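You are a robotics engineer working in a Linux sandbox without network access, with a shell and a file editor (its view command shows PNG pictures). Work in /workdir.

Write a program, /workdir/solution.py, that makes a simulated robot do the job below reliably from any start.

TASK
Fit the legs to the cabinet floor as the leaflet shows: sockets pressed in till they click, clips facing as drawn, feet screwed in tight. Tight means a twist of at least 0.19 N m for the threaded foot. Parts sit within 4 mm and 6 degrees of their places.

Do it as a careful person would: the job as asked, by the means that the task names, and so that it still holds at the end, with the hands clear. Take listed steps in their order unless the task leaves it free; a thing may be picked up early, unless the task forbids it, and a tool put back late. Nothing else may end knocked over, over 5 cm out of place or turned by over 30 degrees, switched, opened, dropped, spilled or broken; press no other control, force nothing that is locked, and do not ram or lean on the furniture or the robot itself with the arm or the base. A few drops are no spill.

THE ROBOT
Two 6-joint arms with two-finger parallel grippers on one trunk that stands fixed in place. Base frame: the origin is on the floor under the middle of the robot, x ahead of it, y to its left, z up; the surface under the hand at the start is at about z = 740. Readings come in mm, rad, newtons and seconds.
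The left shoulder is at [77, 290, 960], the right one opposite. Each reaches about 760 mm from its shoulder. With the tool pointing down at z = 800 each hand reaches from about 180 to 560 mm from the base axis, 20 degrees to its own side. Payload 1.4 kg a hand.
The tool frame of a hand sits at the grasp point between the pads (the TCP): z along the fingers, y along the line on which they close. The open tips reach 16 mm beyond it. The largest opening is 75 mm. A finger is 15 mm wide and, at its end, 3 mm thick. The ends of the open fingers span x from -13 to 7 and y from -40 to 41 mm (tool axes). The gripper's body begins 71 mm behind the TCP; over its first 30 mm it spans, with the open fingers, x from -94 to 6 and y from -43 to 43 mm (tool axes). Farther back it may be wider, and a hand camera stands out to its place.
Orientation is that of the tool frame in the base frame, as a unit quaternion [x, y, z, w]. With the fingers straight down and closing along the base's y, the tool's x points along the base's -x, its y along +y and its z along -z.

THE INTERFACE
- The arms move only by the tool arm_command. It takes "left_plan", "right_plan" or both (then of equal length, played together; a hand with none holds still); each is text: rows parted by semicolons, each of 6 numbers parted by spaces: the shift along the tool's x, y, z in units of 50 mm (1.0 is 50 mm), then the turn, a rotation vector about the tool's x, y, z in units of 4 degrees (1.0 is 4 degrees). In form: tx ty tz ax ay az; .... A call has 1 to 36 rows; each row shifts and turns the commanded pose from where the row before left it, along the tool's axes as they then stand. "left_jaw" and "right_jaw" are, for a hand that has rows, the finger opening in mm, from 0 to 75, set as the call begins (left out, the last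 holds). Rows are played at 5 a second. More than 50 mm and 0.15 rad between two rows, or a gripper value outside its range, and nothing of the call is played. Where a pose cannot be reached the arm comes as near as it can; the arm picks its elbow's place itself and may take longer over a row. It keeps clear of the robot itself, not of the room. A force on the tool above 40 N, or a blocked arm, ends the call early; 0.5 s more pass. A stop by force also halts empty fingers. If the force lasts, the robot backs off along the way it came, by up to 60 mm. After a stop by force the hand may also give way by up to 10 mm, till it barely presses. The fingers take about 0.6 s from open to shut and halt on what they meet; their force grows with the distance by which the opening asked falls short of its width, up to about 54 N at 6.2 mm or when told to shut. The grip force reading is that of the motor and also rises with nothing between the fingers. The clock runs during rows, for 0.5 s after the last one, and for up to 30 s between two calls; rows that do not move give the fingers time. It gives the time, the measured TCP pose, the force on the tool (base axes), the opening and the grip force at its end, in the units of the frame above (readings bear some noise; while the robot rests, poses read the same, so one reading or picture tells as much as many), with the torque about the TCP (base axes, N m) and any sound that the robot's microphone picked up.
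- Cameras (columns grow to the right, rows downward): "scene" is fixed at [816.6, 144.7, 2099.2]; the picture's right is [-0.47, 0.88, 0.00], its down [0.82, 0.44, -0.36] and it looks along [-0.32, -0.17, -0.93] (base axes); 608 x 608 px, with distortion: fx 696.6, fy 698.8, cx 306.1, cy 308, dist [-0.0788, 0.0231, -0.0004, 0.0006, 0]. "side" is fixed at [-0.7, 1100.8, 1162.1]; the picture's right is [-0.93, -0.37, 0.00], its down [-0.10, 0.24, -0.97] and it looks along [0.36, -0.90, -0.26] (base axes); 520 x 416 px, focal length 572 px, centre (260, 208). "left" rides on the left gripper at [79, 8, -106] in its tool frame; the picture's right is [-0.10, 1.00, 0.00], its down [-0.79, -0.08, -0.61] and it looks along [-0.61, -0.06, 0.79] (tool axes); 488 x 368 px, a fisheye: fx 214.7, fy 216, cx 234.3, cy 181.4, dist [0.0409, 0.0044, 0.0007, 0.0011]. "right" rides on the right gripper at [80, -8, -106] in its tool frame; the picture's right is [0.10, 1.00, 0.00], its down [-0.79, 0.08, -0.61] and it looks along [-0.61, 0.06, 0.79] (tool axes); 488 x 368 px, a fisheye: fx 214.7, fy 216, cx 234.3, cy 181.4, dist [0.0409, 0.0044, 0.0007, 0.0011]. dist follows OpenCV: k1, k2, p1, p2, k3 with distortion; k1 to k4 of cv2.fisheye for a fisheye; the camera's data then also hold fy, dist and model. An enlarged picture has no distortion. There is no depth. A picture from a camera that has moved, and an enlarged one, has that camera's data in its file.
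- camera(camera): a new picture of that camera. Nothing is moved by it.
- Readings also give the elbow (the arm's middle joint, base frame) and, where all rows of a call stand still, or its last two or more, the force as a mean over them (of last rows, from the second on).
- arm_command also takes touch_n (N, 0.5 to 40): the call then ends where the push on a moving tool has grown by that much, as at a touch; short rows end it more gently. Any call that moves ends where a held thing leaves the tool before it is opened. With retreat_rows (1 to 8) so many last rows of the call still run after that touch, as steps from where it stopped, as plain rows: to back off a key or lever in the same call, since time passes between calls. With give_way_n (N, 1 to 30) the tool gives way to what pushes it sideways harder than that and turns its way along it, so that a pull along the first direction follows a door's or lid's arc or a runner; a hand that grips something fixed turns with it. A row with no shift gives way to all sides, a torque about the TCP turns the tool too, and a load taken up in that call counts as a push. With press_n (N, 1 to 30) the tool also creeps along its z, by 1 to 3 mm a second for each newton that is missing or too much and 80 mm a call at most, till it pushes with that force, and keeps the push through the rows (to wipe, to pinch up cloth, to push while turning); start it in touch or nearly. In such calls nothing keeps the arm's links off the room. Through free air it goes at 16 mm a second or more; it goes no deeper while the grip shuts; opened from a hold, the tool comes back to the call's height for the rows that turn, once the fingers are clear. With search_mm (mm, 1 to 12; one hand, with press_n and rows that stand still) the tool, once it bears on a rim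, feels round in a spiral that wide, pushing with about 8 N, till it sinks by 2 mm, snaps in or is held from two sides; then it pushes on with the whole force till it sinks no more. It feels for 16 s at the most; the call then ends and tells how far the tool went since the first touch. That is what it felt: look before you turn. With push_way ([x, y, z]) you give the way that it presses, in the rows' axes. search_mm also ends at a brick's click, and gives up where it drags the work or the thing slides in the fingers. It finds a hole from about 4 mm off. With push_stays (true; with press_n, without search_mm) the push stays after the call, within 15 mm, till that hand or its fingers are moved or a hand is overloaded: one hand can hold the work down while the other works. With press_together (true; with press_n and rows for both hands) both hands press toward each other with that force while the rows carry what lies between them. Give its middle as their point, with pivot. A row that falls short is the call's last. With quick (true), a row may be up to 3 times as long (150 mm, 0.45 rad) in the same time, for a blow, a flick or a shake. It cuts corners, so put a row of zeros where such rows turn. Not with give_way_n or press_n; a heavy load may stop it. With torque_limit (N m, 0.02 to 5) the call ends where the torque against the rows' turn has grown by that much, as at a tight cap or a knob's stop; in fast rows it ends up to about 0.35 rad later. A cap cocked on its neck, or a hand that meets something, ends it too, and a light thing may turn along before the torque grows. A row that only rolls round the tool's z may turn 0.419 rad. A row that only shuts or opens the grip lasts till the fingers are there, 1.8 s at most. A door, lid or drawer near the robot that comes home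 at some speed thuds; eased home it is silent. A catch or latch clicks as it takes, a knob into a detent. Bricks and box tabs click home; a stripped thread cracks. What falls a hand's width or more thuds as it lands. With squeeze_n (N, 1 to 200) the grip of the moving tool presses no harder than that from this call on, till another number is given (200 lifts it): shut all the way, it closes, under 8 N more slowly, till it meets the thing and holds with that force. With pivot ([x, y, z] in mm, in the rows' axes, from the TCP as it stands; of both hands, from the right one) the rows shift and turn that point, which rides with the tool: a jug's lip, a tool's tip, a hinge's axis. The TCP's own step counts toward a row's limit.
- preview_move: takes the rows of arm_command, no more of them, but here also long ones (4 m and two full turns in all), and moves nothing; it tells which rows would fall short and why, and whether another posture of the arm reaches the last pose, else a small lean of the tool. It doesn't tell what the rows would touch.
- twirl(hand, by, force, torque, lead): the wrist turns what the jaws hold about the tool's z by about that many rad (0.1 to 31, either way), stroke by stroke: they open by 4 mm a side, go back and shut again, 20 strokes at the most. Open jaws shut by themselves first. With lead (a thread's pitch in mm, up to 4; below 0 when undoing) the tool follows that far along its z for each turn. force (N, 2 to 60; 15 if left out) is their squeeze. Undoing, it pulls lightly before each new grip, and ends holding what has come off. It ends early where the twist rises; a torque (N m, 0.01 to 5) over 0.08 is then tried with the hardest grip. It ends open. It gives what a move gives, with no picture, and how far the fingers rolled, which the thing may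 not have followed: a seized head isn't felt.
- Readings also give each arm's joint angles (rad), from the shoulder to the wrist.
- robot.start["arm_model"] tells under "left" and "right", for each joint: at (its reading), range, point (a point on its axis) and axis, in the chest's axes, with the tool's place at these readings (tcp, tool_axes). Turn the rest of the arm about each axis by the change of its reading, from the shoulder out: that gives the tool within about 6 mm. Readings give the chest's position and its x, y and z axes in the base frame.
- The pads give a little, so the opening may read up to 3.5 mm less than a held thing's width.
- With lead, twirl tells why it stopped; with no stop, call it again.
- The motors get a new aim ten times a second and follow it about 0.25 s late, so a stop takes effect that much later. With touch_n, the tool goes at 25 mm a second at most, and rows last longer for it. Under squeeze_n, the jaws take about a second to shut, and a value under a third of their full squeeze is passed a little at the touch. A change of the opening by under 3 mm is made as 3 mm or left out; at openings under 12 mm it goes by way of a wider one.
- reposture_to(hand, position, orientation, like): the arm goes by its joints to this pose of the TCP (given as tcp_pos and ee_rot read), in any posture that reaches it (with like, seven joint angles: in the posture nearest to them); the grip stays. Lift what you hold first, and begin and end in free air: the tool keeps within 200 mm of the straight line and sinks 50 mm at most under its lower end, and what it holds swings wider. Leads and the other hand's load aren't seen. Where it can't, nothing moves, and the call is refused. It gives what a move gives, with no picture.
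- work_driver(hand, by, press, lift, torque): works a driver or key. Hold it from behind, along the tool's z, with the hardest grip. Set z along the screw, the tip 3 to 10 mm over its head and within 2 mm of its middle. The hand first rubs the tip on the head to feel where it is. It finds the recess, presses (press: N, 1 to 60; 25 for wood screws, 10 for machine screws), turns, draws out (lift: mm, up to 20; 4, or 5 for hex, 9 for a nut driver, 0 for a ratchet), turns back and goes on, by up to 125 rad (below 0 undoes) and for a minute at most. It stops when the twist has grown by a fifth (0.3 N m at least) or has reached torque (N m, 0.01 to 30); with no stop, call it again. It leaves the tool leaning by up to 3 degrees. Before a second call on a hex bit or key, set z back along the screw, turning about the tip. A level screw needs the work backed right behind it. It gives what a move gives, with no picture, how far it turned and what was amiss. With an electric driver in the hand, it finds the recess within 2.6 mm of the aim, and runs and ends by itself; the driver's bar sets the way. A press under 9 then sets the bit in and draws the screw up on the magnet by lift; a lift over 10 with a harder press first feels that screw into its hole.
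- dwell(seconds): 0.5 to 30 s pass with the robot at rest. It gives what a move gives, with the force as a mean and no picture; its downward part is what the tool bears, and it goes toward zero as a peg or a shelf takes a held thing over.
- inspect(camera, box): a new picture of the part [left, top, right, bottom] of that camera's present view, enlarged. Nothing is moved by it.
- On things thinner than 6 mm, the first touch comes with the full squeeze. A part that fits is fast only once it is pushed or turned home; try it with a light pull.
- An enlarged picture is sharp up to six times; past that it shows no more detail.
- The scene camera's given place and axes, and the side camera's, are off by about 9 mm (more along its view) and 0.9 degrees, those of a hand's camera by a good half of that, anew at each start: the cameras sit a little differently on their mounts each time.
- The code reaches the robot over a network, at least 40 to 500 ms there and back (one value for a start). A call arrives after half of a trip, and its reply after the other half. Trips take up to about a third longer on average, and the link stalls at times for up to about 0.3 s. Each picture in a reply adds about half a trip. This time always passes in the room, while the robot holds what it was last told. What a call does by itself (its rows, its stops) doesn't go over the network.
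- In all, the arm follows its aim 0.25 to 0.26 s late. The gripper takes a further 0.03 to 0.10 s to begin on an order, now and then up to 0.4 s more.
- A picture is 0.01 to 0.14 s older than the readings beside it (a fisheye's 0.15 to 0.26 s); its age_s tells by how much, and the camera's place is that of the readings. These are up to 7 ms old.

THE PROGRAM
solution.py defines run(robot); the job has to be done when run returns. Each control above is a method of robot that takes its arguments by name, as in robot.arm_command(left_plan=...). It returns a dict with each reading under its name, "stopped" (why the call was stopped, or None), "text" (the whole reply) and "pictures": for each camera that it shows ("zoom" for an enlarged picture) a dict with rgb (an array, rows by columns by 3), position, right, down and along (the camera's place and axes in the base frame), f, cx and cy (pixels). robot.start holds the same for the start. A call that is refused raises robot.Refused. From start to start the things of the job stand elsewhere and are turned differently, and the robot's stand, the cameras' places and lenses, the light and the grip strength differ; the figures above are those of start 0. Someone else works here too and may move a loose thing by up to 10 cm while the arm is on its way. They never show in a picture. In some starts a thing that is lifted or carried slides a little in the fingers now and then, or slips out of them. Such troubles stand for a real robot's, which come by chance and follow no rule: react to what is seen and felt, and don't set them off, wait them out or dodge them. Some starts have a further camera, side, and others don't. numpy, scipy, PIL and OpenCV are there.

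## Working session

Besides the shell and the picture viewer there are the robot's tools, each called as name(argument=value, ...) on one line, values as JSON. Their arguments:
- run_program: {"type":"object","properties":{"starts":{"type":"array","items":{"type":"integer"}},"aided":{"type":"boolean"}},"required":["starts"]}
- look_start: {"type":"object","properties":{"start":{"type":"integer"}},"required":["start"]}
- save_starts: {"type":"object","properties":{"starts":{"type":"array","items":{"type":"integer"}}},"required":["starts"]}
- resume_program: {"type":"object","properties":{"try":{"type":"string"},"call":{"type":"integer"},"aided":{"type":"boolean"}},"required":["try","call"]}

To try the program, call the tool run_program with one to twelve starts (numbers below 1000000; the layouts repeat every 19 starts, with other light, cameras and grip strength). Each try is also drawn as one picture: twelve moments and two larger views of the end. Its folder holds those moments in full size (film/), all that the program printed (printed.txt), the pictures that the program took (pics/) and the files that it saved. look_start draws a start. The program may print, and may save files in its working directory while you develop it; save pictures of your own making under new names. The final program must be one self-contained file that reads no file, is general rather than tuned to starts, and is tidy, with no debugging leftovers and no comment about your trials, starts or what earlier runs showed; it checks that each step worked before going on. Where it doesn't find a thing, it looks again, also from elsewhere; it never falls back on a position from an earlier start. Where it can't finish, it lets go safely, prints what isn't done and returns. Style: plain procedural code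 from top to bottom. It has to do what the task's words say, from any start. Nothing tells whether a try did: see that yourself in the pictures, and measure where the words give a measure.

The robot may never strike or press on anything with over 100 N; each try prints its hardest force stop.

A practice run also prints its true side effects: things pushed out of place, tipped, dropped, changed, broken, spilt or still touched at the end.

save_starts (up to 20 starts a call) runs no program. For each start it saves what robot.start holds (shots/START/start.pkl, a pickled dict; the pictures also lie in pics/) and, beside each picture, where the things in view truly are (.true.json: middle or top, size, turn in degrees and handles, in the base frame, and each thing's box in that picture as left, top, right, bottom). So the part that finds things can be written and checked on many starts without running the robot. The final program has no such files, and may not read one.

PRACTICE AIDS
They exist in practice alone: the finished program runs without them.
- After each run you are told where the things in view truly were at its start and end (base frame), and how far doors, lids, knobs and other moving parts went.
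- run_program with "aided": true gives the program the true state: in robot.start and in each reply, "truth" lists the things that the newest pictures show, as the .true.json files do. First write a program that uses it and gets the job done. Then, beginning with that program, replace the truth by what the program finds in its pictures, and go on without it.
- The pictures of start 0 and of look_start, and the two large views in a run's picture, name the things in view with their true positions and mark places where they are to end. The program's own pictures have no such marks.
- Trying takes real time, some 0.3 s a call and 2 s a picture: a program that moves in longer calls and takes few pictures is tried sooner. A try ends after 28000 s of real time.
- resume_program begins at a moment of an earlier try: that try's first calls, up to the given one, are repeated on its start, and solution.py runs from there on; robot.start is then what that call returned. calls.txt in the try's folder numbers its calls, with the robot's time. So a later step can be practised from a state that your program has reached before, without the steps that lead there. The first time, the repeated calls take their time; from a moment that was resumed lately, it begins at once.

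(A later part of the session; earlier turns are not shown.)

run_program(starts=[128,129,132,116,115,122,119,120,127,130,114,126], aided=true)

```text
start 128: the program ran to its end; ended at 2086 s after 909 calls; force stops 0; side effects: none; picture: runs/052_start128/film.png
truly, at the start (base frame, mm): leg tube middle [392.0, 312.0, 804.0], turned -91.0 degrees; leg tube middle [378.0, -367.0, 804.0], turned -90.0 degrees; leg tube middle [444.0, 157.0, 804.0], turned -90.0 degrees; leg tube middle [444.0, -367.0, 804.0], turned -90.0 degrees; kickboard clip middle [202.0, 256.0, 759.0], turned -96.0 degrees; kickboard clip middle [207.0, -463.0, 759.0], turned -30.0 degrees; kickboard clip middle [250.0, 320.0, 759.0], turned 175.0 degrees; kickboard clip middle [285.0, -466.0, 759.0], turned -84.0 degrees; leg socket middle [215.0, 167.0, 772.0], turned -90.0 degrees; threaded foot middle [374.0, 206.0, 774.0], turned -91.0 degrees; leg socket middle [215.0, -377.0, 772.0], turned -90.0 degrees; threaded foot middle [372.0, -450.0, 774.0], turned -90.0 degrees; leg socket middle [278.0, 244.0, 772.0], turned 80.0 degrees; threaded foot middle [455.0, 240.0, 774.0], turned -90.0 degrees; leg socket middle [300.0, -377.0, 772.0], turned -90.0 degrees; threaded foot middle [455.0, -450.0, 774.0], turned -90.0 degrees
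truly, at the end (base frame, mm): leg tube middle [392.0, 312.0, 804.0], turned -91.0 degrees; leg tube middle [252.0, -265.0, 827.0], turned -13.0 degrees; leg tube middle [444.0, 157.0, 804.0], turned -90.0 degrees; leg tube middle [444.0, -367.0, 804.0], turned -90.0 degrees; kickboard clip middle [203.0, 256.0, 759.0], turned -96.0 degrees; kickboard clip middle [207.0, -463.0, 759.0], turned -30.0 degrees; kickboard clip middle [250.0, 320.0, 759.0], turned 175.0 degrees; kickboard clip middle [240.0, -263.0, 807.0], turned -101.0 degrees; leg socket middle [215.0, 167.0, 772.0], turned -90.0 degrees; threaded foot middle [374.0, 206.0, 774.0], turned -91.0 degrees; leg socket middle [251.0, -266.0, 780.0], turned -57.0 degrees; threaded foot middle [252.0, -265.0, 871.0], turned -4.0 degrees; leg socket middle [278.0, 244.0, 772.0], turned 80.0 degrees; threaded foot middle [455.0, 240.0, 774.0], turned -90.0 degrees; leg socket middle [300.0, -377.0, 772.0], turned -90.0 degrees; threaded foot middle [455.0, -450.0, 774.0], turned -90.0 degrees
Setback: a clip doesn't stay as drawn
Setback: there is no clear way for the arm
Setback: there is no clear way for the arm
Setback: there is no clear way for the arm
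Setback: there is no clear way for the arm
Setback: there is no clear way for the arm
Setback: there is no clear way for the arm
Setback: there is no clear way for the arm
Setback: there is no clear way for the arm
Setback: there is no clear way for the arm
Setback: there is no clear way for the arm
Setback: there is no clear way for the arm
Setback: there is no clear way for the arm
Setback: there is no clear way for the arm
Setback: there is no clear way for the arm
Setback: there is no clear way for the arm
Setback: there is no clear way for the arm
Setback: there is no clear way for the arm
stopped early

start 129: the program ran to its end; ended at 2052 s after 908 calls; force stops 0; side effects: none; picture: runs/052_start129/film.png
truly, at the start (base frame, mm): leg tube middle [378.0, 207.0, 804.0], turned -90.0 degrees; leg tube middle [378.0, -317.0, 804.0], turned -90.0 degrees; leg tube middle [332.0, 363.0, 804.0], turned -147.0 degrees; leg tube middle [444.0, -317.0, 804.0], turned -90.0 degrees; kickboard clip middle [196.0, 360.0, 759.0], turned 71.0 degrees; kickboard clip middle [202.0, -415.0, 759.0], turned -92.0 degrees; kickboard clip middle [285.0, 305.0, 759.0], turned -88.0 degrees; kickboard clip middle [285.0, -416.0, 759.0], turned -84.0 degrees; leg socket middle [212.0, 252.0, 772.0], turned -79.0 degrees; threaded foot middle [372.0, 290.0, 774.0], turned -90.0 degrees; leg socket middle [215.0, -327.0, 772.0], turned -90.0 degrees; threaded foot middle [372.0, -400.0, 774.0], turned -90.0 degrees; leg socket middle [300.0, 217.0, 772.0], turned -90.0 degrees; threaded foot middle [470.0, 327.0, 774.0], turned 68.0 degrees; leg socket middle [300.0, -327.0, 772.0], turned -90.0 degrees; threaded foot middle [455.0, -400.0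, 774.0], turned -90.0 degrees
truly, at the end (base frame, mm): leg tube middle [378.0, 207.0, 804.0], turned -90.0 degrees; leg tube middle [251.0, -215.0, 826.0], turned -60.0 degrees; leg tube middle [332.0, 363.0, 804.0], turned -147.0 degrees; leg tube middle [444.0, -317.0, 804.0], turned -90.0 degrees; kickboard clip middle [196.0, 360.0, 759.0], turned 71.0 degrees; kickboard clip middle [202.0, -415.0, 759.0], turned -92.0 degrees; kickboard clip middle [285.0, 304.0, 759.0], turned -88.0 degrees; kickboard clip middle [239.0, -214.0, 807.0], turned -93.0 degrees; leg socket middle [212.0, 252.0, 772.0], turned -79.0 degrees; threaded foot middle [372.0, 290.0, 774.0], turned -90.0 degrees; leg socket middle [251.0, -215.0, 780.0], turned -77.0 degrees; threaded foot middle [251.0, -215.0, 871.0], turned -40.0 degrees; leg socket middle [300.0, 217.0, 772.0], turned -90.0 degrees; threaded foot middle [470.0, 327.0, 774.0], turned 68.0 degrees; leg socket middle [300.0, -327.0, 772.0], turned -90.0 degrees; threaded foot middle [455.0, -400.0, 774.0], turned -90.0 degrees
Setback: a socket is no longer where it was
stopped early

start 132: the program ran to its end; ended at 1713 s after 907 calls; force stops 0; side effects: none; picture: runs/052_start132/film.png
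truly, at the start (base frame, mm): leg tube middle [377.0, 402.0, 804.0], turned -174.0 degrees; leg tube middle [378.0, -267.0, 804.0], turned -90.0 degrees; leg tube middle [444.0, 257.0, 804.0], turned -90.0 degrees; leg tube middle [444.0, -267.0, 804.0], turned -90.0 degrees; kickboard clip middle [202.0, 356.0, 759.0], turned -96.0 degrees; kickboard clip middle [202.0, -365.0, 759.0], turned -92.0 degrees; kickboard clip middle [300.0, 416.0, 759.0], turned 11.0 degrees; kickboard clip middle [275.0, -361.0, 759.0], turned 118.0 degrees; leg socket middle [215.0, 267.0, 772.0], turned -90.0 degrees; threaded foot middle [280.0, 349.0, 774.0], turned 90.0 degrees; leg socket middle [208.0, -284.0, 772.0], turned -170.0 degrees; threaded foot middle [375.0, -382.0, 774.0], turned -6.0 degrees; leg socket middle [330.0, 252.0, 773.0], turned 178.0 degrees; threaded foot middle [447.0, 392.0, 774.0], turned -111.0 degrees; leg socket middle [300.0, -277.0, 772.0], turned -90.0 degrees; threaded foot middle [455.0, -350.0, 774.0], turned -90.0 degrees
truly, at the end (base frame, mm): leg tube middle [377.0, 402.0, 804.0], turned -174.0 degrees; leg tube middle [250.0, -166.0, 827.0], turned 68.0 degrees; leg tube middle [444.0, 257.0, 804.0], turned -90.0 degrees; leg tube middle [444.0, -267.0, 804.0], turned -90.0 degrees; kickboard clip middle [202.0, 356.0, 759.0], turned -96.0 degrees; kickboard clip middle [237.0, -166.0, 809.0], turned -89.0 degrees; kickboard clip middle [300.0, 416.0, 759.0], turned 11.0 degrees; kickboard clip middle [275.0, -361.0, 759.0], turned 118.0 degrees; leg socket middle [215.0, 267.0, 772.0], turned -90.0 degrees; threaded foot middle [280.0, 349.0, 774.0], turned 90.0 degrees; leg socket middle [208.0, -284.0, 772.0], turned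 -170.0 degrees; threaded foot middle [250.0, -166.0, 871.0], turned -137.0 degrees; leg socket middle [330.0, 252.0, 773.0], turned 178.0 degrees; threaded foot middle [447.0, 392.0, 774.0], turned -111.0 degrees; leg socket middle [250.0, -166.0, 780.0], turned -15.0 degrees; threaded foot middle [455.0, -350.0, 774.0], turned -90.0 degrees
Setback: a socket is no longer where it was
Setback: a clip doesn't stay as drawn
Setback: a clip doesn't stay as drawn
Setback: a clip doesn't stay as drawn
stopped early

start 116: the program ran to its end; ended at 2122 s after 904 calls; force stops 0; side effects: none; picture: runs/052_start116/film.png
truly, at the start (base frame, mm): leg tube middle [289.0, 279.0, 804.0], turned -124.0 degrees; leg tube middle [428.0, -417.0, 804.0], turned -90.0 degrees; leg tube middle [494.0, 107.0, 804.0], turned -90.0 degrees; leg tube middle [494.0, -417.0, 804.0], turned -90.0 degrees; kickboard clip middle [252.0, 206.0, 759.0], turned -96.0 degrees; kickboard clip middle [252.0, -515.0, 759.0], turned -92.0 degrees; kickboard clip middle [335.0, 205.0, 759.0], turned -88.0 degrees; kickboard clip middle [335.0, -516.0, 759.0], turned -84.0 degrees; leg socket middle [243.0, 133.0, 772.0], turned 88.0 degrees; threaded foot middle [413.0, 270.0, 774.0], turned -75.0 degrees; leg socket middle [265.0, -427.0, 772.0], turned -90.0 degrees; threaded foot middle [422.0, -500.0, 774.0], turned -90.0 degrees; leg socket middle [350.0, 117.0, 772.0], turned -90.0 degrees; threaded foot middle [452.0, 178.0, 774.0], turned 64.0 degrees; leg socket middle [350.0, -427.0, 772.0], turned -90.0 degrees; threaded foot middle [505.0, -500.0, 774.0], turned -90.0 degrees
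truly, at the end (base frame, mm): leg tube middle [289.0, 279.0, 804.0], turned -124.0 degrees; leg tube middle [300.0, -315.0, 827.0], turned -56.0 degrees; leg tube middle [494.0, 107.0, 804.0], turned -90.0 degrees; leg tube middle [494.0, -417.0, 804.0], turned -90.0 degrees; kickboard clip middle [252.0, 206.0, 759.0], turned -96.0 degrees; kickboard clip middle [286.0, -315.0, 809.0], turned -94.0 degrees; kickboard clip middle [335.0, 204.0, 759.0], turned -88.0 degrees; kickboard clip middle [335.0, -517.0, 759.0], turned -84.0 degrees; leg socket middle [243.0, 133.0, 772.0], turned 88.0 degrees; threaded foot middle [413.0, 270.0, 774.0], turned -76.0 degrees; leg socket middle [300.0, -316.0, 780.0], turned -55.0 degrees; threaded foot middle [300.0, -315.0, 871.0], turned -50.0 degrees; leg socket middle [350.0, 117.0, 772.0], turned -90.0 degrees; threaded foot middle [452.0, 178.0, 774.0], turned 64.0 degrees; leg socket middle [350.0, -427.0, 772.0], turned -90.0 degrees; threaded foot middle [505.0, -500.0, 774.0], turned -90.0 degrees
stopped early

start 115: the program ran to its end; ended at 2253 s after 926 calls; force stops 0; side effects: none; picture: runs/052_start115/film.png
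truly, at the start (base frame, mm): leg tube middle [396.0, 309.0, 804.0], turned 136.0 degrees; leg tube middle [378.0, -367.0, 804.0], turned -90.0 degrees; leg tube middle [461.0, 200.0, 804.0], turned -45.0 degrees; leg tube middle [444.0, -367.0, 804.0], turned -90.0 degrees; kickboard clip middle [275.0, 237.0, 759.0], turned 97.0 degrees; kickboard clip middle [202.0, -465.0, 759.0], turned -92.0 degrees; kickboard clip middle [485.0, 324.0, 757.0], turned 93.0 degrees; kickboard clip middle [285.0, -466.0, 759.0], turned -84.0 degrees; leg socket middle [215.0, 167.0, 772.0], turned -90.0 degrees; threaded foot middle [372.0, 240.0, 774.0], turned -90.0 degrees; leg socket middle [215.0, -377.0, 772.0], turned -90.0 degrees; threaded foot middle [372.0, -450.0, 774.0], turned -90.0 degrees; leg socket middle [300.0, 167.0, 772.0], turned -90.0 degrees; threaded foot middle [289.0, 322.0, 774.0], turned -51.0 degrees; leg socket middle [300.0, -377.0, 772.0], turned -90.0 degrees; threaded foot middle [455.0, -450.0, 774.0], turned -90.0 degrees
truly, at the end (base frame, mm): leg tube middle [251.0, 55.0, 826.0], turned -167.0 degrees; leg tube middle [378.0, -367.0, 804.0], turned -90.0 degrees; leg tube middle [461.0, 200.0, 804.0], turned -45.0 degrees; leg tube middle [444.0, -367.0, 804.0], turned -90.0 degrees; kickboard clip middle [250.0, 67.0, 807.0], turned -176.0 degrees; kickboard clip middle [202.0, -465.0, 759.0], turned -92.0 degrees; kickboard clip middle [486.0, 324.0, 756.0], turned 95.0 degrees; kickboard clip middle [237.0, 55.0, 822.0], turned -90.0 degrees; leg socket middle [215.0, 167.0, 772.0], turned -90.0 degrees; threaded foot middle [250.0, 55.0, 871.0], turned -18.0 degrees; leg socket middle [215.0, -377.0, 772.0], turned -90.0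 degrees; threaded foot middle [372.0, -450.0, 774.0], turned -90.0 degrees; leg socket middle [251.0, 55.0, 780.0], turned -110.0 degrees; threaded foot middle [289.0, 322.0, 774.0], turned -51.0 degrees; leg socket middle [300.0, -377.0, 772.0], turned -90.0 degrees; threaded foot middle [455.0, -450.0, 774.0], turned -90.0 degrees
stopped early

start 122: the program ran to its end; ended at 1707 s after 905 calls; force stops 0; side effects: none; picture: runs/052_start122/film.png
truly, at the start (base frame, mm): leg tube middle [378.0, 157.0, 804.0], turned -90.0 degrees; leg tube middle [378.0, -367.0, 804.0], turned -90.0 degrees; leg tube middle [445.0, 195.0, 804.0], turned -68.0 degrees; leg tube middle [444.0, -367.0, 804.0], turned -90.0 degrees; kickboard clip middle [409.0, 308.0, 759.0], turned 76.0 degrees; kickboard clip middle [202.0, -465.0, 759.0], turned -92.0 degrees; kickboard clip middle [286.0, 304.0, 759.0], turned 106.0 degrees; kickboard clip middle [285.0, -466.0, 759.0], turned -84.0 degrees; leg socket middle [215.0, 167.0, 772.0], turned -90.0 degrees; threaded foot middle [372.0, 240.0, 774.0], turned -90.0 degrees; leg socket middle [215.0, -377.0, 772.0], turned -90.0 degrees; threaded foot middle [372.0, -450.0, 774.0], turned -90.0 degrees; leg socket middle [318.0, 164.0, 772.0], turned -2.0 degrees; threaded foot middle [503.0, 269.0, 760.0], turned 107.0 degrees; leg socket middle [300.0, -377.0, 772.0], turned -90.0 degrees; threaded foot middle [451.0, -479.0, 774.0], turned -11.0 degrees
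truly, at the end (base frame, mm): leg tube middle [251.0, 55.0, 826.0], turned 5.0 degrees; leg tube middle [378.0, -367.0, 804.0], turned -90.0 degrees; leg tube middle [445.0, 195.0, 804.0], turned -68.0 degrees; leg tube middle [444.0, -367.0, 804.0], turned -90.0 degrees; kickboard clip middle [239.0, 56.0, 821.0], turned -97.0 degrees; kickboard clip middle [202.0, -465.0, 759.0], turned -92.0 degrees; kickboard clip middle [250.0, 68.0, 807.0], turned -176.0 degrees; kickboard clip middle [285.0, -466.0, 759.0], turned -84.0 degrees; leg socket middle [251.0, 55.0, 779.0], turned -113.0 degrees; threaded foot middle [251.0, 55.0, 871.0], turned 24.0 degrees; leg socket middle [215.0, -377.0, 772.0], turned -90.0 degrees; threaded foot middle [372.0, -450.0, 774.0], turned -90.0 degrees; leg socket middle [318.0, 164.0, 772.0], turned -2.0 degrees; threaded foot middle [503.0, 269.0, 760.0], turned 107.0 degrees; leg socket middle [300.0, -377.0, 772.0], turned -90.0 degrees; threaded foot middle [451.0, -479.0, 774.0], turned -11.0 degrees
Setback: there is no clear way for the arm
Setback: there is no clear way for the arm
stopped early

start 119: the program did not end by itself; ended at 135 s after 72 calls; force stops 0; side effects: none; picture: runs/052_start119/film.png
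truly, at the start (base frame, mm): leg tube middle [274.0, 273.0, 804.0], turned -163.0 degrees; leg tube middle [428.0, -417.0, 804.0], turned -90.0 degrees; leg tube middle [494.0, 107.0, 804.0], turned -90.0 degrees; leg tube middle [494.0, -417.0, 804.0], turned -90.0 degrees; kickboard clip middle [271.0, 200.0, 759.0], turned -172.0 degrees; kickboard clip middle [252.0, -515.0, 759.0], turned -92.0 degrees; kickboard clip middle [259.0, 114.0, 759.0], turned -47.0 degrees; kickboard clip middle [335.0, -516.0, 759.0], turned -84.0 degrees; leg socket middle [409.0, 272.0, 772.0], turned 156.0 degrees; threaded foot middle [422.0, 190.0, 774.0], turned -90.0 degrees; leg socket middle [265.0, -427.0, 772.0], turned -90.0 degrees; threaded foot middle [422.0, -500.0, 774.0], turned -90.0 degrees; leg socket middle [504.0, 265.0, 772.0], turned -171.0 degrees; threaded foot middle [505.0, 190.0, 774.0], turned -90.0 degrees; leg socket middle [350.0, -427.0, 772.0], turned -90.0 degrees; threaded foot middle [505.0, -500.0, 774.0], turned -90.0 degrees
truly, at the end (base frame, mm): leg tube middle [274.0, 273.0, 804.0], turned -163.0 degrees; leg tube middle [428.0, -417.0, 804.0], turned -90.0 degrees; leg tube middle [494.0, 107.0, 804.0], turned -90.0 degrees; leg tube middle [494.0, -417.0, 804.0], turned -90.0 degrees; kickboard clip middle [271.0, 200.0, 759.0], turned -172.0 degrees; kickboard clip middle [252.0, -515.0, 759.0], turned -92.0 degrees; kickboard clip middle [259.0, 114.0, 759.0], turned -47.0 degrees; kickboard clip middle [335.0, -516.0, 759.0], turned -84.0 degrees; leg socket middle [409.0, 272.0, 772.0], turned 156.0 degrees; threaded foot middle [422.0, 190.0, 774.0], turned -90.0 degrees; leg socket middle [265.0, -427.0, 772.0],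 turned -90.0 degrees; threaded foot middle [422.0, -500.0, 774.0], turned -90.0 degrees; leg socket middle [504.0, 265.0, 772.0], turned -171.0 degrees; threaded foot middle [505.0, 190.0, 774.0], turned -90.0 degrees; leg socket middle [350.0, -427.0, 772.0], turned -90.0 degrees; threaded foot middle [505.0, -500.0, 774.0], turned -90.0 degrees

start 120: the program ran to its end; ended at 2021 s after 919 calls; force stops 0; side effects: none; picture: runs/052_start120/film.png
truly, at the start (base frame, mm): leg tube middle [517.0, 329.0, 804.0], turned -80.0 degrees; leg tube middle [478.0, -367.0, 804.0], turned -90.0 degrees; leg tube middle [463.0, 300.0, 804.0], turned -9.0 degrees; leg tube middle [544.0, -367.0, 804.0], turned -90.0 degrees; kickboard clip middle [302.0, 256.0, 759.0], turned -96.0 degrees; kickboard clip middle [302.0, -465.0, 759.0], turned -92.0 degrees; kickboard clip middle [399.0, 262.0, 759.0], turned -13.0 degrees; kickboard clip middle [385.0, -466.0, 759.0], turned -84.0 degrees; leg socket middle [315.0, 167.0, 772.0], turned -90.0 degrees; threaded foot middle [472.0, 240.0, 774.0], turned -90.0 degrees; leg socket middle [315.0, -377.0, 772.0], turned -90.0 degrees; threaded foot middle [472.0, -450.0, 774.0], turned -90.0 degrees; leg socket middle [400.0, 167.0, 772.0], turned -90.0 degrees; threaded foot middle [555.0, 240.0, 774.0], turned -90.0 degrees; leg socket middle [400.0, -377.0, 772.0], turned -90.0 degrees; threaded foot middle [555.0, -450.0, 774.0], turned -90.0 degrees
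truly, at the end (base frame, mm): leg tube middle [517.0, 329.0, 804.0], turned -80.0 degrees; leg tube middle [478.0, -367.0, 804.0], turned -90.0 degrees; leg tube middle [350.0, 55.0, 827.0], turned -16.0 degrees; leg tube middle [544.0, -367.0, 804.0], turned -90.0 degrees; kickboard clip middle [337.0, 57.0, 822.0], turned -95.0 degrees; kickboard clip middle [302.0, -465.0, 759.0], turned -92.0 degrees; kickboard clip middle [351.0, 68.0, 807.0], turned -179.0 degrees; kickboard clip middle [385.0, -467.0, 759.0], turned -84.0 degrees; leg socket middle [350.0, 55.0, 780.0], turned -106.0 degrees; threaded foot middle [350.0, 56.0, 871.0], turned -70.0 degrees; leg socket middle [315.0, -377.0, 772.0], turned -90.0 degrees; threaded foot middle [472.0, -450.0, 774.0], turned -90.0 degrees; leg socket middle [400.0, 167.0, 772.0], turned -90.0 degrees; threaded foot middle [555.0, 240.0, 774.0], turned -90.0 degrees; leg socket middle [400.0, -377.0, 772.0], turned -90.0 degrees; threaded foot middle [555.0, -450.0, 774.0], turned -90.0 degrees
Setback: a clip isn't rightly between the fingers
stopped early

start 127: the program ran to its end; ended at 1875 s after 931 calls; force stops 0; side effects: none; picture: runs/052_start127/film.png
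truly, at the start (base frame, mm): leg tube middle [528.0, 157.0, 804.0], turned -90.0 degrees; leg tube middle [537.0, -416.0, 804.0], turned -24.0 degrees; leg tube middle [594.0, 157.0, 804.0], turned -90.0 degrees; leg tube middle [594.0, -367.0, 804.0], turned -90.0 degrees; kickboard clip middle [355.0, 272.0, 759.0], turned 99.0 degrees; kickboard clip middle [352.0, -465.0, 759.0], turned -92.0 degrees; kickboard clip middle [426.0, 310.0, 759.0], turned -141.0 degrees; kickboard clip middle [435.0, -466.0, 759.0], turned -84.0 degrees; leg socket middle [354.0, 180.0, 772.0], turned -1.0 degrees; threaded foot middle [590.0, 312.0, 774.0], turned 173.0 degrees; leg socket middle [365.0, -377.0, 772.0], turned -90.0 degrees; threaded foot middle [524.0, -483.0, 774.0], turned 1.0 degrees; leg socket middle [454.0, 185.0, 772.0], turned -171.0 degrees; threaded foot middle [605.0, 240.0, 774.0], turned -90.0 degrees; leg socket middle [450.0, -377.0, 772.0], turned -90.0 degrees; threaded foot middle [605.0, -450.0, 774.0], turned -90.0 degrees
truly, at the end (base frame, mm): leg tube middle [401.0, 53.0, 827.0], turned -79.0 degrees; leg tube middle [537.0, -416.0, 804.0], turned -24.0 degrees; leg tube middle [594.0, 157.0, 804.0], turned -90.0 degrees; leg tube middle [594.0, -367.0, 804.0], turned -90.0 degrees; kickboard clip middle [388.0, 52.0, 823.0], turned -85.0 degrees; kickboard clip middle [352.0, -465.0, 759.0], turned -92.0 degrees; kickboard clip middle [402.0, 67.0, 808.0], turned 179.0 degrees; kickboard clip middle [435.0, -467.0, 759.0], turned -84.0 degrees; leg socket middle [400.0, 54.0, 780.0], turned -15.0 degrees; threaded foot middle [402.0, 52.0, 872.0], turned -143.0 degrees; leg socket middle [365.0, -377.0, 772.0], turned -90.0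 degrees; threaded foot middle [524.0, -483.0, 774.0], turned 1.0 degrees; leg socket middle [454.0, 185.0, 772.0], turned -171.0 degrees; threaded foot middle [605.0, 240.0, 774.0], turned -90.0 degrees; leg socket middle [450.0, -377.0, 772.0], turned -90.0 degrees; threaded foot middle [605.0, -450.0, 774.0], turned -90.0 degrees
Setback: there is no clear way for the arm
stopped early

start 130: the program ran to its end; ended at 1870 s after 919 calls; force stops 0; side effects: none; picture: runs/052_start130/film.png
truly, at the start (base frame, mm): leg tube middle [528.0, 307.0, 804.0], turned -90.0 degrees; leg tube middle [528.0, -217.0, 804.0], turned -90.0 degrees; leg tube middle [594.0, 307.0, 804.0], turned -90.0 degrees; leg tube middle [594.0, -217.0, 804.0], turned -90.0 degrees; kickboard clip middle [359.0, 456.0, 759.0], turned -173.0 degrees; kickboard clip middle [352.0, -315.0, 759.0], turned -92.0 degrees; kickboard clip middle [597.0, 468.0, 759.0], turned -116.0 degrees; kickboard clip middle [435.0, -316.0, 759.0], turned -84.0 degrees; leg socket middle [370.0, 331.0, 772.0], turned -131.0 degrees; threaded foot middle [475.0, 417.0, 774.0], turned -175.0 degrees; leg socket middle [365.0, -227.0, 772.0], turned -90.0 degrees; threaded foot middle [522.0, -300.0, 774.0], turned -90.0 degrees; leg socket middle [450.0, 317.0, 772.0], turned -90.0 degrees; threaded foot middle [605.0, 390.0, 774.0], turned -90.0 degrees; leg socket middle [450.0, -227.0, 772.0], turned -90.0 degrees; threaded foot middle [605.0, -300.0, 774.0], turned -90.0 degrees
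truly, at the end (base frame, mm): leg tube middle [570.0, 204.0, 826.0], turned 2.0 degrees; leg tube middle [528.0, -217.0, 804.0], turned -90.0 degrees; leg tube middle [594.0, 307.0, 804.0], turned -90.0 degrees; leg tube middle [594.0, -217.0, 804.0], turned -90.0 degrees; kickboard clip middle [573.0, 216.0, 807.0], turned 165.0 degrees; kickboard clip middle [352.0, -315.0, 759.0], turned -92.0 degrees; kickboard clip middle [597.0, 467.0, 759.0], turned -116.0 degrees; kickboard clip middle [435.0, -316.0, 759.0], turned -84.0 degrees; leg socket middle [571.0, 204.0, 779.0], turned 95.0 degrees; threaded foot middle [570.0, 204.0, 871.0], turned -70.0 degrees; leg socket middle [365.0, -227.0, 772.0], turned -90.0 degrees; threaded foot middle [522.0, -300.0, 774.0], turned -90.0 degrees; leg socket middle [450.0, 317.0, 772.0], turned -90.0 degrees; threaded foot middle [605.0, 390.0, 774.0], turned -90.0 degrees; leg socket middle [450.0, -227.0, 772.0], turned -90.0 degrees; threaded foot middle [605.0, -300.0, 774.0], turned -90.0 degrees
Setback: a clip is no longer where it was
stopped early

start 114: the program ran to its end; ended at 1988 s after 910 calls; force stops 0; side effects: none; picture: runs/052_start114/film.png
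truly, at the start (base frame, mm): leg tube middle [478.0, 157.0, 804.0], turned -90.0 degrees; leg tube middle [478.0, -367.0, 804.0], turned -90.0 degrees; leg tube middle [544.0, 157.0, 804.0], turned -90.0 degrees; leg tube middle [544.0, -367.0, 804.0], turned -90.0 degrees; kickboard clip middle [291.0, 235.0, 759.0], turned 98.0 degrees; kickboard clip middle [302.0, -465.0, 759.0], turned -92.0 degrees; kickboard clip middle [397.0, 316.0, 759.0], turned 53.0 degrees; kickboard clip middle [385.0, -466.0, 759.0], turned -84.0 degrees; leg socket middle [315.0, 167.0, 772.0], turned -90.0 degrees; threaded foot middle [472.0, 240.0, 774.0], turned -90.0 degrees; leg socket middle [315.0, -377.0, 772.0], turned -90.0 degrees; threaded foot middle [472.0, -450.0, 774.0], turned -90.0 degrees; leg socket middle [400.0, 167.0, 772.0], turned -90.0 degrees; threaded foot middle [557.0, 286.0, 774.0], turned -153.0 degrees; leg socket middle [400.0, -377.0, 772.0], turned -90.0 degrees; threaded foot middle [555.0, -450.0, 774.0], turned -90.0 degrees
truly, at the end (base frame, mm): leg tube middle [520.0, 54.0, 826.0], turned 48.0 degrees; leg tube middle [478.0, -367.0, 804.0], turned -90.0 degrees; leg tube middle [544.0, 157.0, 804.0], turned -90.0 degrees; leg tube middle [544.0, -367.0, 804.0], turned -90.0 degrees; kickboard clip middle [520.0, 66.0, 807.0], turned -180.0 degrees; kickboard clip middle [302.0, -465.0, 759.0], turned -92.0 degrees; kickboard clip middle [397.0, 316.0, 759.0], turned 53.0 degrees; kickboard clip middle [385.0, -466.0, 759.0], turned -84.0 degrees; leg socket middle [520.0, 55.0, 779.0], turned 160.0 degrees; threaded foot middle [520.0, 54.0, 871.0], turned 42.0 degrees; leg socket middle [315.0, -377.0, 772.0], turned -90.0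 degrees; threaded foot middle [472.0, -450.0, 774.0], turned -90.0 degrees; leg socket middle [400.0, 167.0, 772.0], turned -90.0 degrees; threaded foot middle [557.0, 286.0, 774.0], turned -153.0 degrees; leg socket middle [400.0, -377.0, 772.0], turned -90.0 degrees; threaded foot middle [555.0, -450.0, 774.0], turned -90.0 degrees
Setback: there is no clear way for the arm
stopped early

start 126: the program ran to its end; ended at 2024 s after 910 calls; force stops 0; side effects: none; picture: runs/052_start126/film.png
truly, at the start (base frame, mm): leg tube middle [364.0, 353.0, 804.0], turned 29.0 degrees; leg tube middle [528.0, -317.0, 804.0], turned -90.0 degrees; leg tube middle [594.0, 207.0, 804.0], turned -90.0 degrees; leg tube middle [594.0, -317.0, 804.0], turned -90.0 degrees; kickboard clip middle [504.0, 363.0, 759.0], turned -93.0 degrees; kickboard clip middle [352.0, -415.0, 759.0], turned -92.0 degrees; kickboard clip middle [435.0, 304.0, 759.0], turned -88.0 degrees; kickboard clip middle [435.0, -416.0, 759.0], turned -84.0 degrees; leg socket middle [351.0, 211.0, 772.0], turned 81.0 degrees; threaded foot middle [522.0, 290.0, 774.0], turned -90.0 degrees; leg socket middle [365.0, -327.0, 772.0], turned -90.0 degrees; threaded foot middle [522.0, -400.0, 774.0], turned -90.0 degrees; leg socket middle [450.0, 217.0, 772.0], turned -90.0 degrees; threaded foot middle [651.0, 303.0, 760.0], turned 53.0 degrees; leg socket middle [450.0, -327.0, 772.0], turned -90.0 degrees; threaded foot middle [605.0, -400.0, 774.0], turned -90.0 degrees
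truly, at the end (base frame, mm): leg tube middle [570.0, 104.0, 827.0], turned -132.0 degrees; leg tube middle [528.0, -317.0, 804.0], turned -90.0 degrees; leg tube middle [594.0, 207.0, 804.0], turned -90.0 degrees; leg tube middle [594.0, -317.0, 804.0], turned -90.0 degrees; kickboard clip middle [504.0, 363.0, 759.0], turned -93.0 degrees; kickboard clip middle [352.0, -415.0, 759.0], turned -92.0 degrees; kickboard clip middle [570.0, 116.0, 807.0], turned -178.0 degrees; kickboard clip middle [435.0, -417.0, 759.0], turned -84.0 degrees; leg socket middle [351.0, 211.0, 772.0], turned 81.0 degrees; threaded foot middle [570.0, 104.0, 871.0], turned 129.0 degrees; leg socket middle [365.0, -327.0, 772.0], turned -90.0 degrees; threaded foot middle [522.0, -400.0, 774.0], turned -90.0 degrees; leg socket middle [570.0, 105.0, 780.0], turned -103.0 degrees; threaded foot middle [651.0, 303.0, 760.0], turned 53.0 degrees; leg socket middle [450.0, -327.0, 772.0], turned -90.0 degrees; threaded foot middle [605.0, -400.0, 774.0], turned -90.0 degrees
stopped early
```

```bash
cd /workdir; tail -5 runs/052_start119/log.txt | cut -c1-200; cat runs/052_start119/printed.txt | tail; tail -3 runs/052_start119/calls.txt; python3 rb.py 052_start1[123][2689] | cut -c1-210 | head -120
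```

```text
#63 t117 c15   look 350/392 (0.6 -0.2 -0.2 | -0.1 -0.3 0.0) (0.3 -0.1 -0.1 | -0.1 -0.2 0.0)
#65 t120 c15   look 242/255 (-0.4 -0.5 0.9 | -0.3 0.3 -0.3) (-0.1 -0.1 0.6 | -0.2 0.2 -0.2)
#67 t124 c15   look 410/484 (0.6 0.1 0.5 | -0.0 -0.4 0.2) (0.2 0.0 -0.0 | -0.0 -0.2 0.2)
#69 t127 c15   look 62/91 (0.5 -0.1 0.3 | -0.0 0.2 0.0) (0.5 0.1 0.1 | 0.0 0.2 0.0)
#71 t130 c15   look 368/455 (1.3 0.4 -0.4 | 0.0 -0.2 0.2) (0.8 0.2 -0.2 | -0.0 -0.1 0.1)
70 130.3 s arm_command
71 130.4 s camera
72 135.0 s arm_command
runs/052_start116/log.txt 
#404 -1-1 L rP n10 d0.5,1.0 |f0,0[-0.1 -2. 0.6] r12/t3/-88 |f1,0[0.5 1.4 -0.8] r12/t1/-17 => r12/t0/-17 ; t0 y-107
#429 -1-1 L lT n3 d0.5,2.0 |f0,0[-0.8 0.5 2.2] r12/t0/-17 |f0,0[-1.2 -0.1 2. ] r12/t0/-8 => r12/t0/-8 ; t0 y-98
#457 -1-1 L lT n2 d2.9,-1.0 |f0,0[-1.8 -0. -0.9] r12/t0/-7 |f0,0[-1.4 -0.2 -0.9] r12/t0/+0 => r12/t1/+0 ; t1 y-90
#487 t1075 c68 TRIAL END JOG0>-92 ; t14 y-92
#507 -1-1 L rP n2 d0.5,1.0 |f0,0[-0.9 -0.1 1.7] r13/t5/+0 => r12/t0/+0 ; t0 y-90
#526 t1175 c72 TRIAL END JOG-17>-98 ; t16 y-98
#546 -1-1 L rP n2 d1.3,2.0 |f2,0[-1.9 -1.5 2.4] r11/t2/-9 |f0,0[0.5 1.3 1.5] r13/t3/-6 => r13/t7/-6 ; t7 y-96
#565 -1-1 L rP n2 d2.9,0.0 |f0,0[-2.4 -0. -0.1] r12/t1/-8 |f0,0[-2.9 -0.6 0.9] r12/t0/-4 => r12/t0/-4 ; t0 y-94
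#585 t1315 c78 TRIAL END JOG0>-96 ; t16 y-96
#605 -1-1 L rP n2 d2.1,1.0 |f0,1[-1.8 -0.6 1.2] r12/t2/-6 |f0,0[-2.8 -0.4 1.8] r12/t0/-2 => r12/t0/-2 ; t0 y-92
#626 t1418 c82 TRIAL END JOG-17>-98 ; t16 y-98
#646 -1-1 L rP n2 d2.1,-1.0 |f0,0[-2. 0.6 -1. ] r12/t0/-7 |f0,0[-2.5 0.8 -0.8] r12/t0/-2 => r12/t0/-2 ; t0 y-92
#668 t1529 c85 TRIAL END JOG0>-93 ; t16 y-93
#688 -1-1 L rP n2 d2.9,2.0 |f1,0[-2.8 1.2 1.9] r12/t1/-3 |f0,0[-2.9 -0.6 2.7] r12/t0/-2 => r12/t0/-2 ; t0 y-92
#708 t1630 c88 TRIAL END JOG-17>-97 ; t14 y-97
#728 -1-1 L lT n2 d2.9,-1.0 |f0,0[-2. 0.5 -0.4] r12/t1/-4 |f0,0[-2.2 -0.3 -1.1] r12/t0/+0 => r13/t6/-3 ; t6 y-93
#753 -1-1 L rP n2 d1.3,2.0 |f0,0[-1.5 1.1 2.5] r12/t5/-3 |f0,0[-2.5 0.3 2.6] r12/t0/-2 => r12/t0/-2 ; t0 y-92
#773 t1794 c93 TRIAL END JOG0>-93 ; t15 y-93
#793 -1-1 L lT n2 d1.3,1.0 |f0,0[-1.4 1.1 4.1] r12/t3/-1 |f0,0[-2.9 0.3 4.6] r14/t15/-3 => r14/t15/-2 ; t15 y-92
#821 -1-1 L lT n2 d2.1,0.0 |f0,0[-1.9 0.4 -1.4] r12/t0/+0 => r12/t0/+0 ; t0 y-90
#847 t1988 c97 TRIAL END JOG-17>-98 ; t16 y-98
#867 -1-1 L rP n2 d2.1,2.0 |f0,1[-2.1 -0.1 2.4] r12/t0/-7 |f0,0[-3.1 -0.6 2.2] r12/t0/-2 => r12/t0/-2 ; t0 y-92
#888 t2093 c101 TRIAL END JOG0>-94
runs/052_start119/log.txt 
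runs/052_start122/log.txt  ; t0 y130 t14 y-160
#333 -1+1 U lT n9 d2.9,-1.0 |f0,0[-1.3 -1. -1.2] r13/t10/-68 |f2,-1[-0.5 -1.9 -1.8] r12/t9/-13 => r13/t0/-38 r13/t14/-17
#354 t688 c70 SETBACK there is no clear way for the arm ; t0 y142 t14 y-107
#371 -1+1 L lP n5 d2.1,0.0 |f-2,-3[-1.2 -0.2 0.8] r11/t2/-41 |f0,-2[-0.6 2. -0.4] r11/t2/-8 => r11/t0/-8 r14/t14/+4 ; t0 y172 t14 y-86
#397 -1+1 L lP n2 d0.5,-1.0 |f0,-1[-0.4 -0.2 -0.5] r11/t0/-8 |f0,-1[0.2 0.9 -1.4] r11/t0/-8 => r11/t0/-8 r14/t14/+4 ; t0 y172 t14 y-86
#421 -1+1 L lT n2 d0.5,1.0 |f0,-1[-1.1 -0.2 1.6] r11/t0/-8 |f0,-1[0.2 -0.1 0.5] r11/t0/-8 => r11/t0/-8 r14/t14/+4 ; t0 y172 t14 y-86
#446 -1+1 L lP n2 d2.9,0.0 |f-1,-1[-1.8 -0.3 0.7] r11/t0/-6 |f-1,-1[-1.3 1.9 0.2] r11/t0/-2 => r11/t0/-2 r14/t14/+10 ; t0 y178 t14 y-80 JOG0>-80
#483 -1+1 U lT n3 d2.1,2.0 |f0,0[-2.5 -0.3 2.3] r12/t2/+11 |f0,0[-2.4 -3.1 1.5] r12/t0/+5 => r12/t0/+1 r12/t0/+5
#499 t940 c84 SETBACK there is no clear way for the arm ; t0 y-179 t0 y-85
#515 t1002 c85 TRIAL END JOG0>-86 ; t0 y-177 t14 y-86 JOG0>-87
#550 -1+1 U lP n2 d2.9,0.0 |f0,0[-2.3 0.2 -0.8] r12/t1/+3 |f1,0[-2.5 -1.7 0.3] r11/t1/-1 => r13/t0/+4 r12/t0/-1 ; t0 y-176 t0 y-91
#577 t1128 c88 TRIAL END JOG-17>-105 ; t0 y-176 t14 y-105
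#600 -1+1 L lP n2 d2.1,1.0 |f-1,-1[-1.4 0.1 1.7] r11/t0/+4 |f-1,-1[-1.6 -0.2 2.7] r11/t0/-1 => r11/t0/-1 r14/t15/-17 ; t0 y179 t15 y-107 JOG0>-107
#636 -1+1 U lP n3 d2.1,-1.0 |f0,0[-3.4 -0.5 -0.6] r11/t0/-18 |f1,0[-1.1 -1.3 -1.5] r11/t1/-16 => r12/t0/+1 r13/t14/-15 ; t0 y-179 t14 y-105 JOG0>-107
#672 -1+1 U lP n3 d2.9,2.0 |f0,0[-2.7 -0.7 0.9] r12/t0/-18 |f1,0[-2.6 -1. 1.8] r11/t0/-6 => r13/t0/+2 r12/t0/-6 ; t0 y-178 t0 y-96
#695 -1+1 U lP n2 d2.1,-1.0 |f0,0[-2.4 0.2 -0.7] r12/t0/-5 |f0,0[-1.8 -0.6 -1.2] r12/t0/-3 => r13/t0/+2 r12/t0/-3 ; t0 y-178 t0 y-93
#721 t1391 c98 TRIAL END JOG0>-94 ; t0 y-177 t15 y-94 JOG0>-95
#756 -1+1 U lP n2 d2.1,1.0 |f1,-1[-2.6 -0.1 2. ] r11/t1/-5 |f1,0[-2. -0.9 0.6] r12/t0/-3 => r13/t0/+3 r12/t0/-2 ; t0 y-177 t0 y-92
#782 t1515 c101 TRIAL END JOG-17>-102 ; t0 y-177 t15 y-102 JOG0>-104
#817 -1+1 U lP n3 d0.5,-1.0 |f0,0[-1.9 -0. 0.8] r12/t0/-14 |f0,0[0.7 -1.2 -2.6] r11/t0/-14 => r12/t0/+3 r11/t0/-14 ; t0 y-177 t0 y-104
#842 -1+1 U lP n3 d1.3,1.0 |f0,0[-2.3 0.2 2. ] r11/t0/-14 |f0,0[-0.2 -1.5 -0.5] r11/t0/-14 => r12/t0/+3 r12/t0/-11 ; t0 y-177 t0 y-101
#865 -1+1 U lP n3 d2.1,2.0 |f0,0[-1.2 -0.2 3. ] r12/t3/-14 |f0,0[-0.9 -0.8 0.8] r12/t0/-8 => r13/t0/+4 r12/t0/-7 ; t0 y-176 t0 y-97
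#888 -1+1 U lP n2 d1.3,2.0 |f0,0[-1.9 0.5 3.4] r12/t1/-7 |f0,0[-1.2 -1.5 1.8] r12/t0/-7 => r13/t0/+4 r12/t0/-7
runs/052_start126/log.txt 
#110 t226 c66 STOP stopped in row 4 (left hand): the arm was blocked; the commanded pose is now the measured one [] ; t14 y145
#302 +1+1 L lP n5 d0.5,-1.0 |f0,0[-2.1 0.9 -2.1] r12/t0/-35 |f0,-1[-2.3 0.5 2.1] r12/t0/-9 => r12/t0/-9 ; t0 y171
#325 +1+1 L lT n2 d2.1,-1.0 |f0,-1[-2.9 1.5 -1.5] r12/t0/-10 |f0,-1[-3. -0.5 1.6] r12/t0/-5 => r12/t0/-4 ; t0 y176
#350 t775 c73 TRIAL END JOG0>178 ; t16 y178
#371 +1+1 L lT n2 d2.9,-1.0 |f1,0[-2.4 0.1 -1.2] r12/t0/-2 => r12/t0/-2 ; t0 y178
#392 t884 c75 TRIAL END JOG-17>173 ; t14 y173
#412 +1+1 L lP n2 d0.5,-1.0 |f0,-1[-0.5 -0.3 -1.9] r11/t3/-9 |f0,-1[-0.5 -0.7 -1.4] r11/t0/-6 => r11/t0/-6 ; t0 y173
#431 +1+1 L lT n2 d2.9,2.0 |f0,-1[-2.2 -0.8 1.3] r11/t0/-6 |f0,-1[-2.3 -1. 1.8] r11/t0/-2 => r11/t0/-2 ; t0 y178
#456 t1030 c78 TRIAL END JOG0>180 ; t15 y180
#477 +1+1 L lT n2 d2.1,1.0 |f0,-1[-1.6 0.4 0.3] r11/t0/+0 => r11/t0/+0 ; t0 y-180
#498 t1143 c80 TRIAL END JOG-17>176 ; t15 y176
#520 +1+1 L lT n2 d0.5,1.0 |f0,0[-0.7 0.4 1.3] r12/t6/-5 |f0,0[-0.9 -1. 2.4] r11/t0/-5 => r11/t0/-5 ; t0 y175
#541 +1+1 L lT n2 d1.3,-1.0 |f0,0[-0.7 -0.2 -1.1] r11/t0/-5 |f0,0[-0.9 -0.6 -0.2] r11/t0/-5 => r11/t0/-5 ; t0 y175
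#561 +1+1 L lP n2 d0.5,-1.0 |f0,-1[-0.8 -0.2 0.6] r11/t0/-5 |f0,-1[-1.2 -1.6 3.2] r11/t0/-5 => r11/t0/-5 ; t0 y175
#581 +1+1 L lP n2 d1.3,-1.0 |f0,-1[-1.3 -0.6 0.2] r11/t1/-8 |f0,-1[-1.4 -1. 1.3] r11/t0/-9 => r11/t0/-9 ; t0 y171
#600 +1+1 L lP n2 d1.3,1.0 |f0,-1[-0.7 -1.1 2.7] r11/t0/-9 |f0,-1[-0.8 -0.9 2.3] r11/t0/-7 => r11/t0/-7 ; t0 y173
#619 +1+1 L lP n2 d2.1,1.0 |f0,-1[-1.2 0.3 0.5] r11/t0/-7 |f0,-1[-1.3 -0.5 2.6] r11/t0/-7 => r11/t0/-7 ; t0 y173
#642 +1+1 L lP n2 d1.3,-1.0 |f0,-1[-0.1 0.9 -1.5] r11/t0/-7 |f0,-1[-0.2 0.9 -1.7] r11/t0/-4 => r11/t0/-4 ; t0 y176
#665 t1466 c89 TRIAL END JOG0>177 ; t14 y177
#685 +1+1 L lT n2 d1.3,0.0 |f0,-1[-0.5 -0.2 0.1] r12/t9/-3 |f0,-1[-0.5 -1. 0. ] r12/t9/-2 => r12/t9/-2 ; t9 y178
#707 +1+1 L lT n2 d2.9,1.0 |f0,-1[-1.7 -0.8 1.7] r11/t0/-3 => r11/t0/-4 ; t14 y177
#725 +1+1 L lT n2 d2.9,2.0 |f0,-1[-1.9 -0.5 1.7] r11/t0/-6 |f0,-1[-1.8 -0.9 2.2] r11/t0/-3 => r11/t0/-2 ; t0 y178
#747 t1655 c94 TRIAL END JOG-17>178 ; t16 y178
#767 +1+1 L lP n2 d1.3,1.0 |f1,-1[-1.2 0.2 1.8] r11/t0/-3 |f1,-1[-1.9 -2.2 4.1] r11/t0/-4 => r11/t0/-4 ; t0 y176
#787 t1751 c96 TRIAL END JOG0>176 ; t16 y176
#807 +1+1 L lP n2 d2.9,0.0 |f0,-1[-1.8 0. 0.5] r11/t2/-3 |f0,0[-1.9 -0.8 1.2] r12/t2/+0 => r12/t0/+2 ; t0 y-178
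#832 t1856 c97 TRIAL END JOG-17>170 ; t14 y170
#852 +1+1 L lP n3 d2.9,-1.0 |f0,-1[-1.4 1.7 -1. ] r11/t0/-8 |f0,0[-1.5 0.8 0.3] r12/t2/+1 => r12/t1/+1 ; t1 y-179
#876 t1963 c99 TRIAL END JOG0>-178 ; t16 y-178
#896 +1+1 L lT n2 d1.3,-1.0 |f0,-1[-1.4 -0.4 -1. ] r11/t1/+2 => r11/t0/+2
runs/052_start128/log.txt  ; t14 y119
#279 -1-1 L rT n13 d2.1,1.0 |f-1,-1[-0.8 -1.7 0.9] r11/t1/+209 |f2,-1[1. 3.5 1. ] r11/t1/-50 => r11/t0/-51 ; t0 y-141
#308 -1-1 L rP n7 d2.9,0.0 |f2,-2[-2.3 -1.8 0.4] r11/t2/-53 |f1,0[3. 3.4 0.6] r11/t0/-21 => r11/t0/-21 ; t0 y-111
#334 -1-1 L rP n4 d1.3,0.0 |f1,0[-1.4 -0.8 -1.2] r11/t0/-22 |f1,0[3.6 3.4 0.3] r11/t0/-22 => r11/t0/-22 ; t0 y-112
#354 -1-1 L rP n4 d1.3,1.0 |f1,0[-0.9 0.3 0.5] r11/t0/-22 |f1,0[3.6 2.8 1.5] r11/t0/-22 => r11/t0/-22 ; t0 y-112
#374 -1-1 L rP n4 d2.9,-1.0 |f1,0[-1.9 0.4 -1.1] r11/t1/-22 |f1,0[2.9 2.3 0.2] r11/t0/-21 => r11/t0/-21 ; t0 y-111
#395 -1-1 L rP n4 d2.9,1.0 |f1,0[-2. -0.3 1.2] r11/t0/-21 |f1,0[3.2 2.4 1.9] r12/t0/-20 => r12/t0/-20 ; t0 y-110
#415 -1-1 L rP n4 d1.3,-1.0 |f1,0[-1. 0.1 -0.6] r12/t7/-20 |f1,0[4.6 1.9 -0.1] r12/t7/-19 => r12/t7/-19 ; t7 y-109
#437 -1-1 L rP n4 d2.1,0.0 |f1,0[-1.3 -0.4 0.2] r12/t4/-18 |f1,0[5.2 3. 1.4] r12/t0/-18 => r12/t0/-18
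#455 t1015 c77 SETBACK a clip doesn't stay as drawn ; t0 y-108
#466 -1-1 L rP n3 d2.9,0.0 |f3,-1[-2.2 1.2 0.3] r10/t2/-17 |f1,0[0.2 5. -0.2] r11/t0/-9 => r11/t0/-9 ; t0 y-99
#487 -1-1 L lP n2 d1.3,-1.0 |f1,0[-2.2 0.5 -2.5] r11/t0/-9 |f1,0[-1.2 -1.9 -2.9] r11/t1/-7 => r11/t0/-7 ; t0 y-97
#516 -1-1 L rP n2 d1.3,1.0 |f1,0[-0.4 -0.5 0.5] r11/t0/-7 |f1,0[-0.7 -1.1 1.2] r11/t0/-1 => r11/t0/-1 ; t0 y-91
#536 t1228 c82 TRIAL END JOG0>-93 ; t14 y-93
#557 -1-1 L rP n2 d1.3,-1.0 |f1,1[-0.9 -0.7 -1.3] r12/t4/-3 |f1,1[1. 2.2 -0.2] r11/t3/-3 => r11/t3/-3 ; t3 y-93
#577 t1337 c85 TRIAL END JOG-17>-101 ; t16 y-101
#597 -1-1 L rP n3 d1.3,0.0
#597 t1373 c87 SETBACK there is no clear way for the arm ; t16 y-101
#608 -1-1 L rP n3 d2.1,2.0
#608 t1395 c89 SETBACK there is no clear way for the arm ; t16 y-101
#619 -1-1 L rP n3 d2.9,0.0 |f1,0[-1.6 0.7 0.7] r11/t0/-10 |f1,0[-1.1 2. 0.4] r11/t0/-7 => r11/t0/-7 ; t0 y-97
#638 -1-1 L rP n2 d0.5,2.0
#638 t1455 c92 SETBACK there is no clear way for the arm ; t0 y-97
#649 -1-1 L rP n2 d1.3,2.0 |f1,0[-0.6 0.6 1.8] r11/t1/-8 |f1,0[-0.9 -0.4 1.9] r11/t0/+0 => r11/t0/+0 ; t0 y-90
#671 t1557 c94 TRIAL END JOG0>-91 ; t11 y-91
#691 -1-1 L rP n2 d2.1,1.0 |f1,1[-1.1 -0. 0.6] r11/t1/+1 => r11/t0/+1 ; t0 y-89
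#709 t1660 c97 TRIAL END JOG-17>-100 ; t16 y-100
#729 -1-1 L rP n3 d0.5,-1.0
#729 t1697 c99 SETBACK there is no clear way for the arm ; t16 y-100
#740 -1-1 L rP n3 d0.5,0.0
#740 t1718 c102 SETBACK there is no clear way for the arm ; t16 y-100
#751 -1-1 L rP n3 d2.9,-1.0
#751 t1740 c104 SETBACK there is no clear way for the arm ; t16 y-100
#762 -1-1 L rP n3 d2.1,-1.0
#762 t1761 c106 SETBACK there is no clear way for the arm ; t16 y-100
#773 -1-1 L rP n3 d2.9,2.0
#773 t1783 c109 SETBACK there is no clear way for the arm ; t16 y-100
#784 -1-1 L rP n3 d1.3,-1.0
#784 t1805 c111 SETBACK there is no clear way for the arm ; t16 y-100
#795 -1-1 L rP n3 d1.3,0.0
#795 t1827 c113 SETBACK there is no clear way for the arm ; t16 y-100
```

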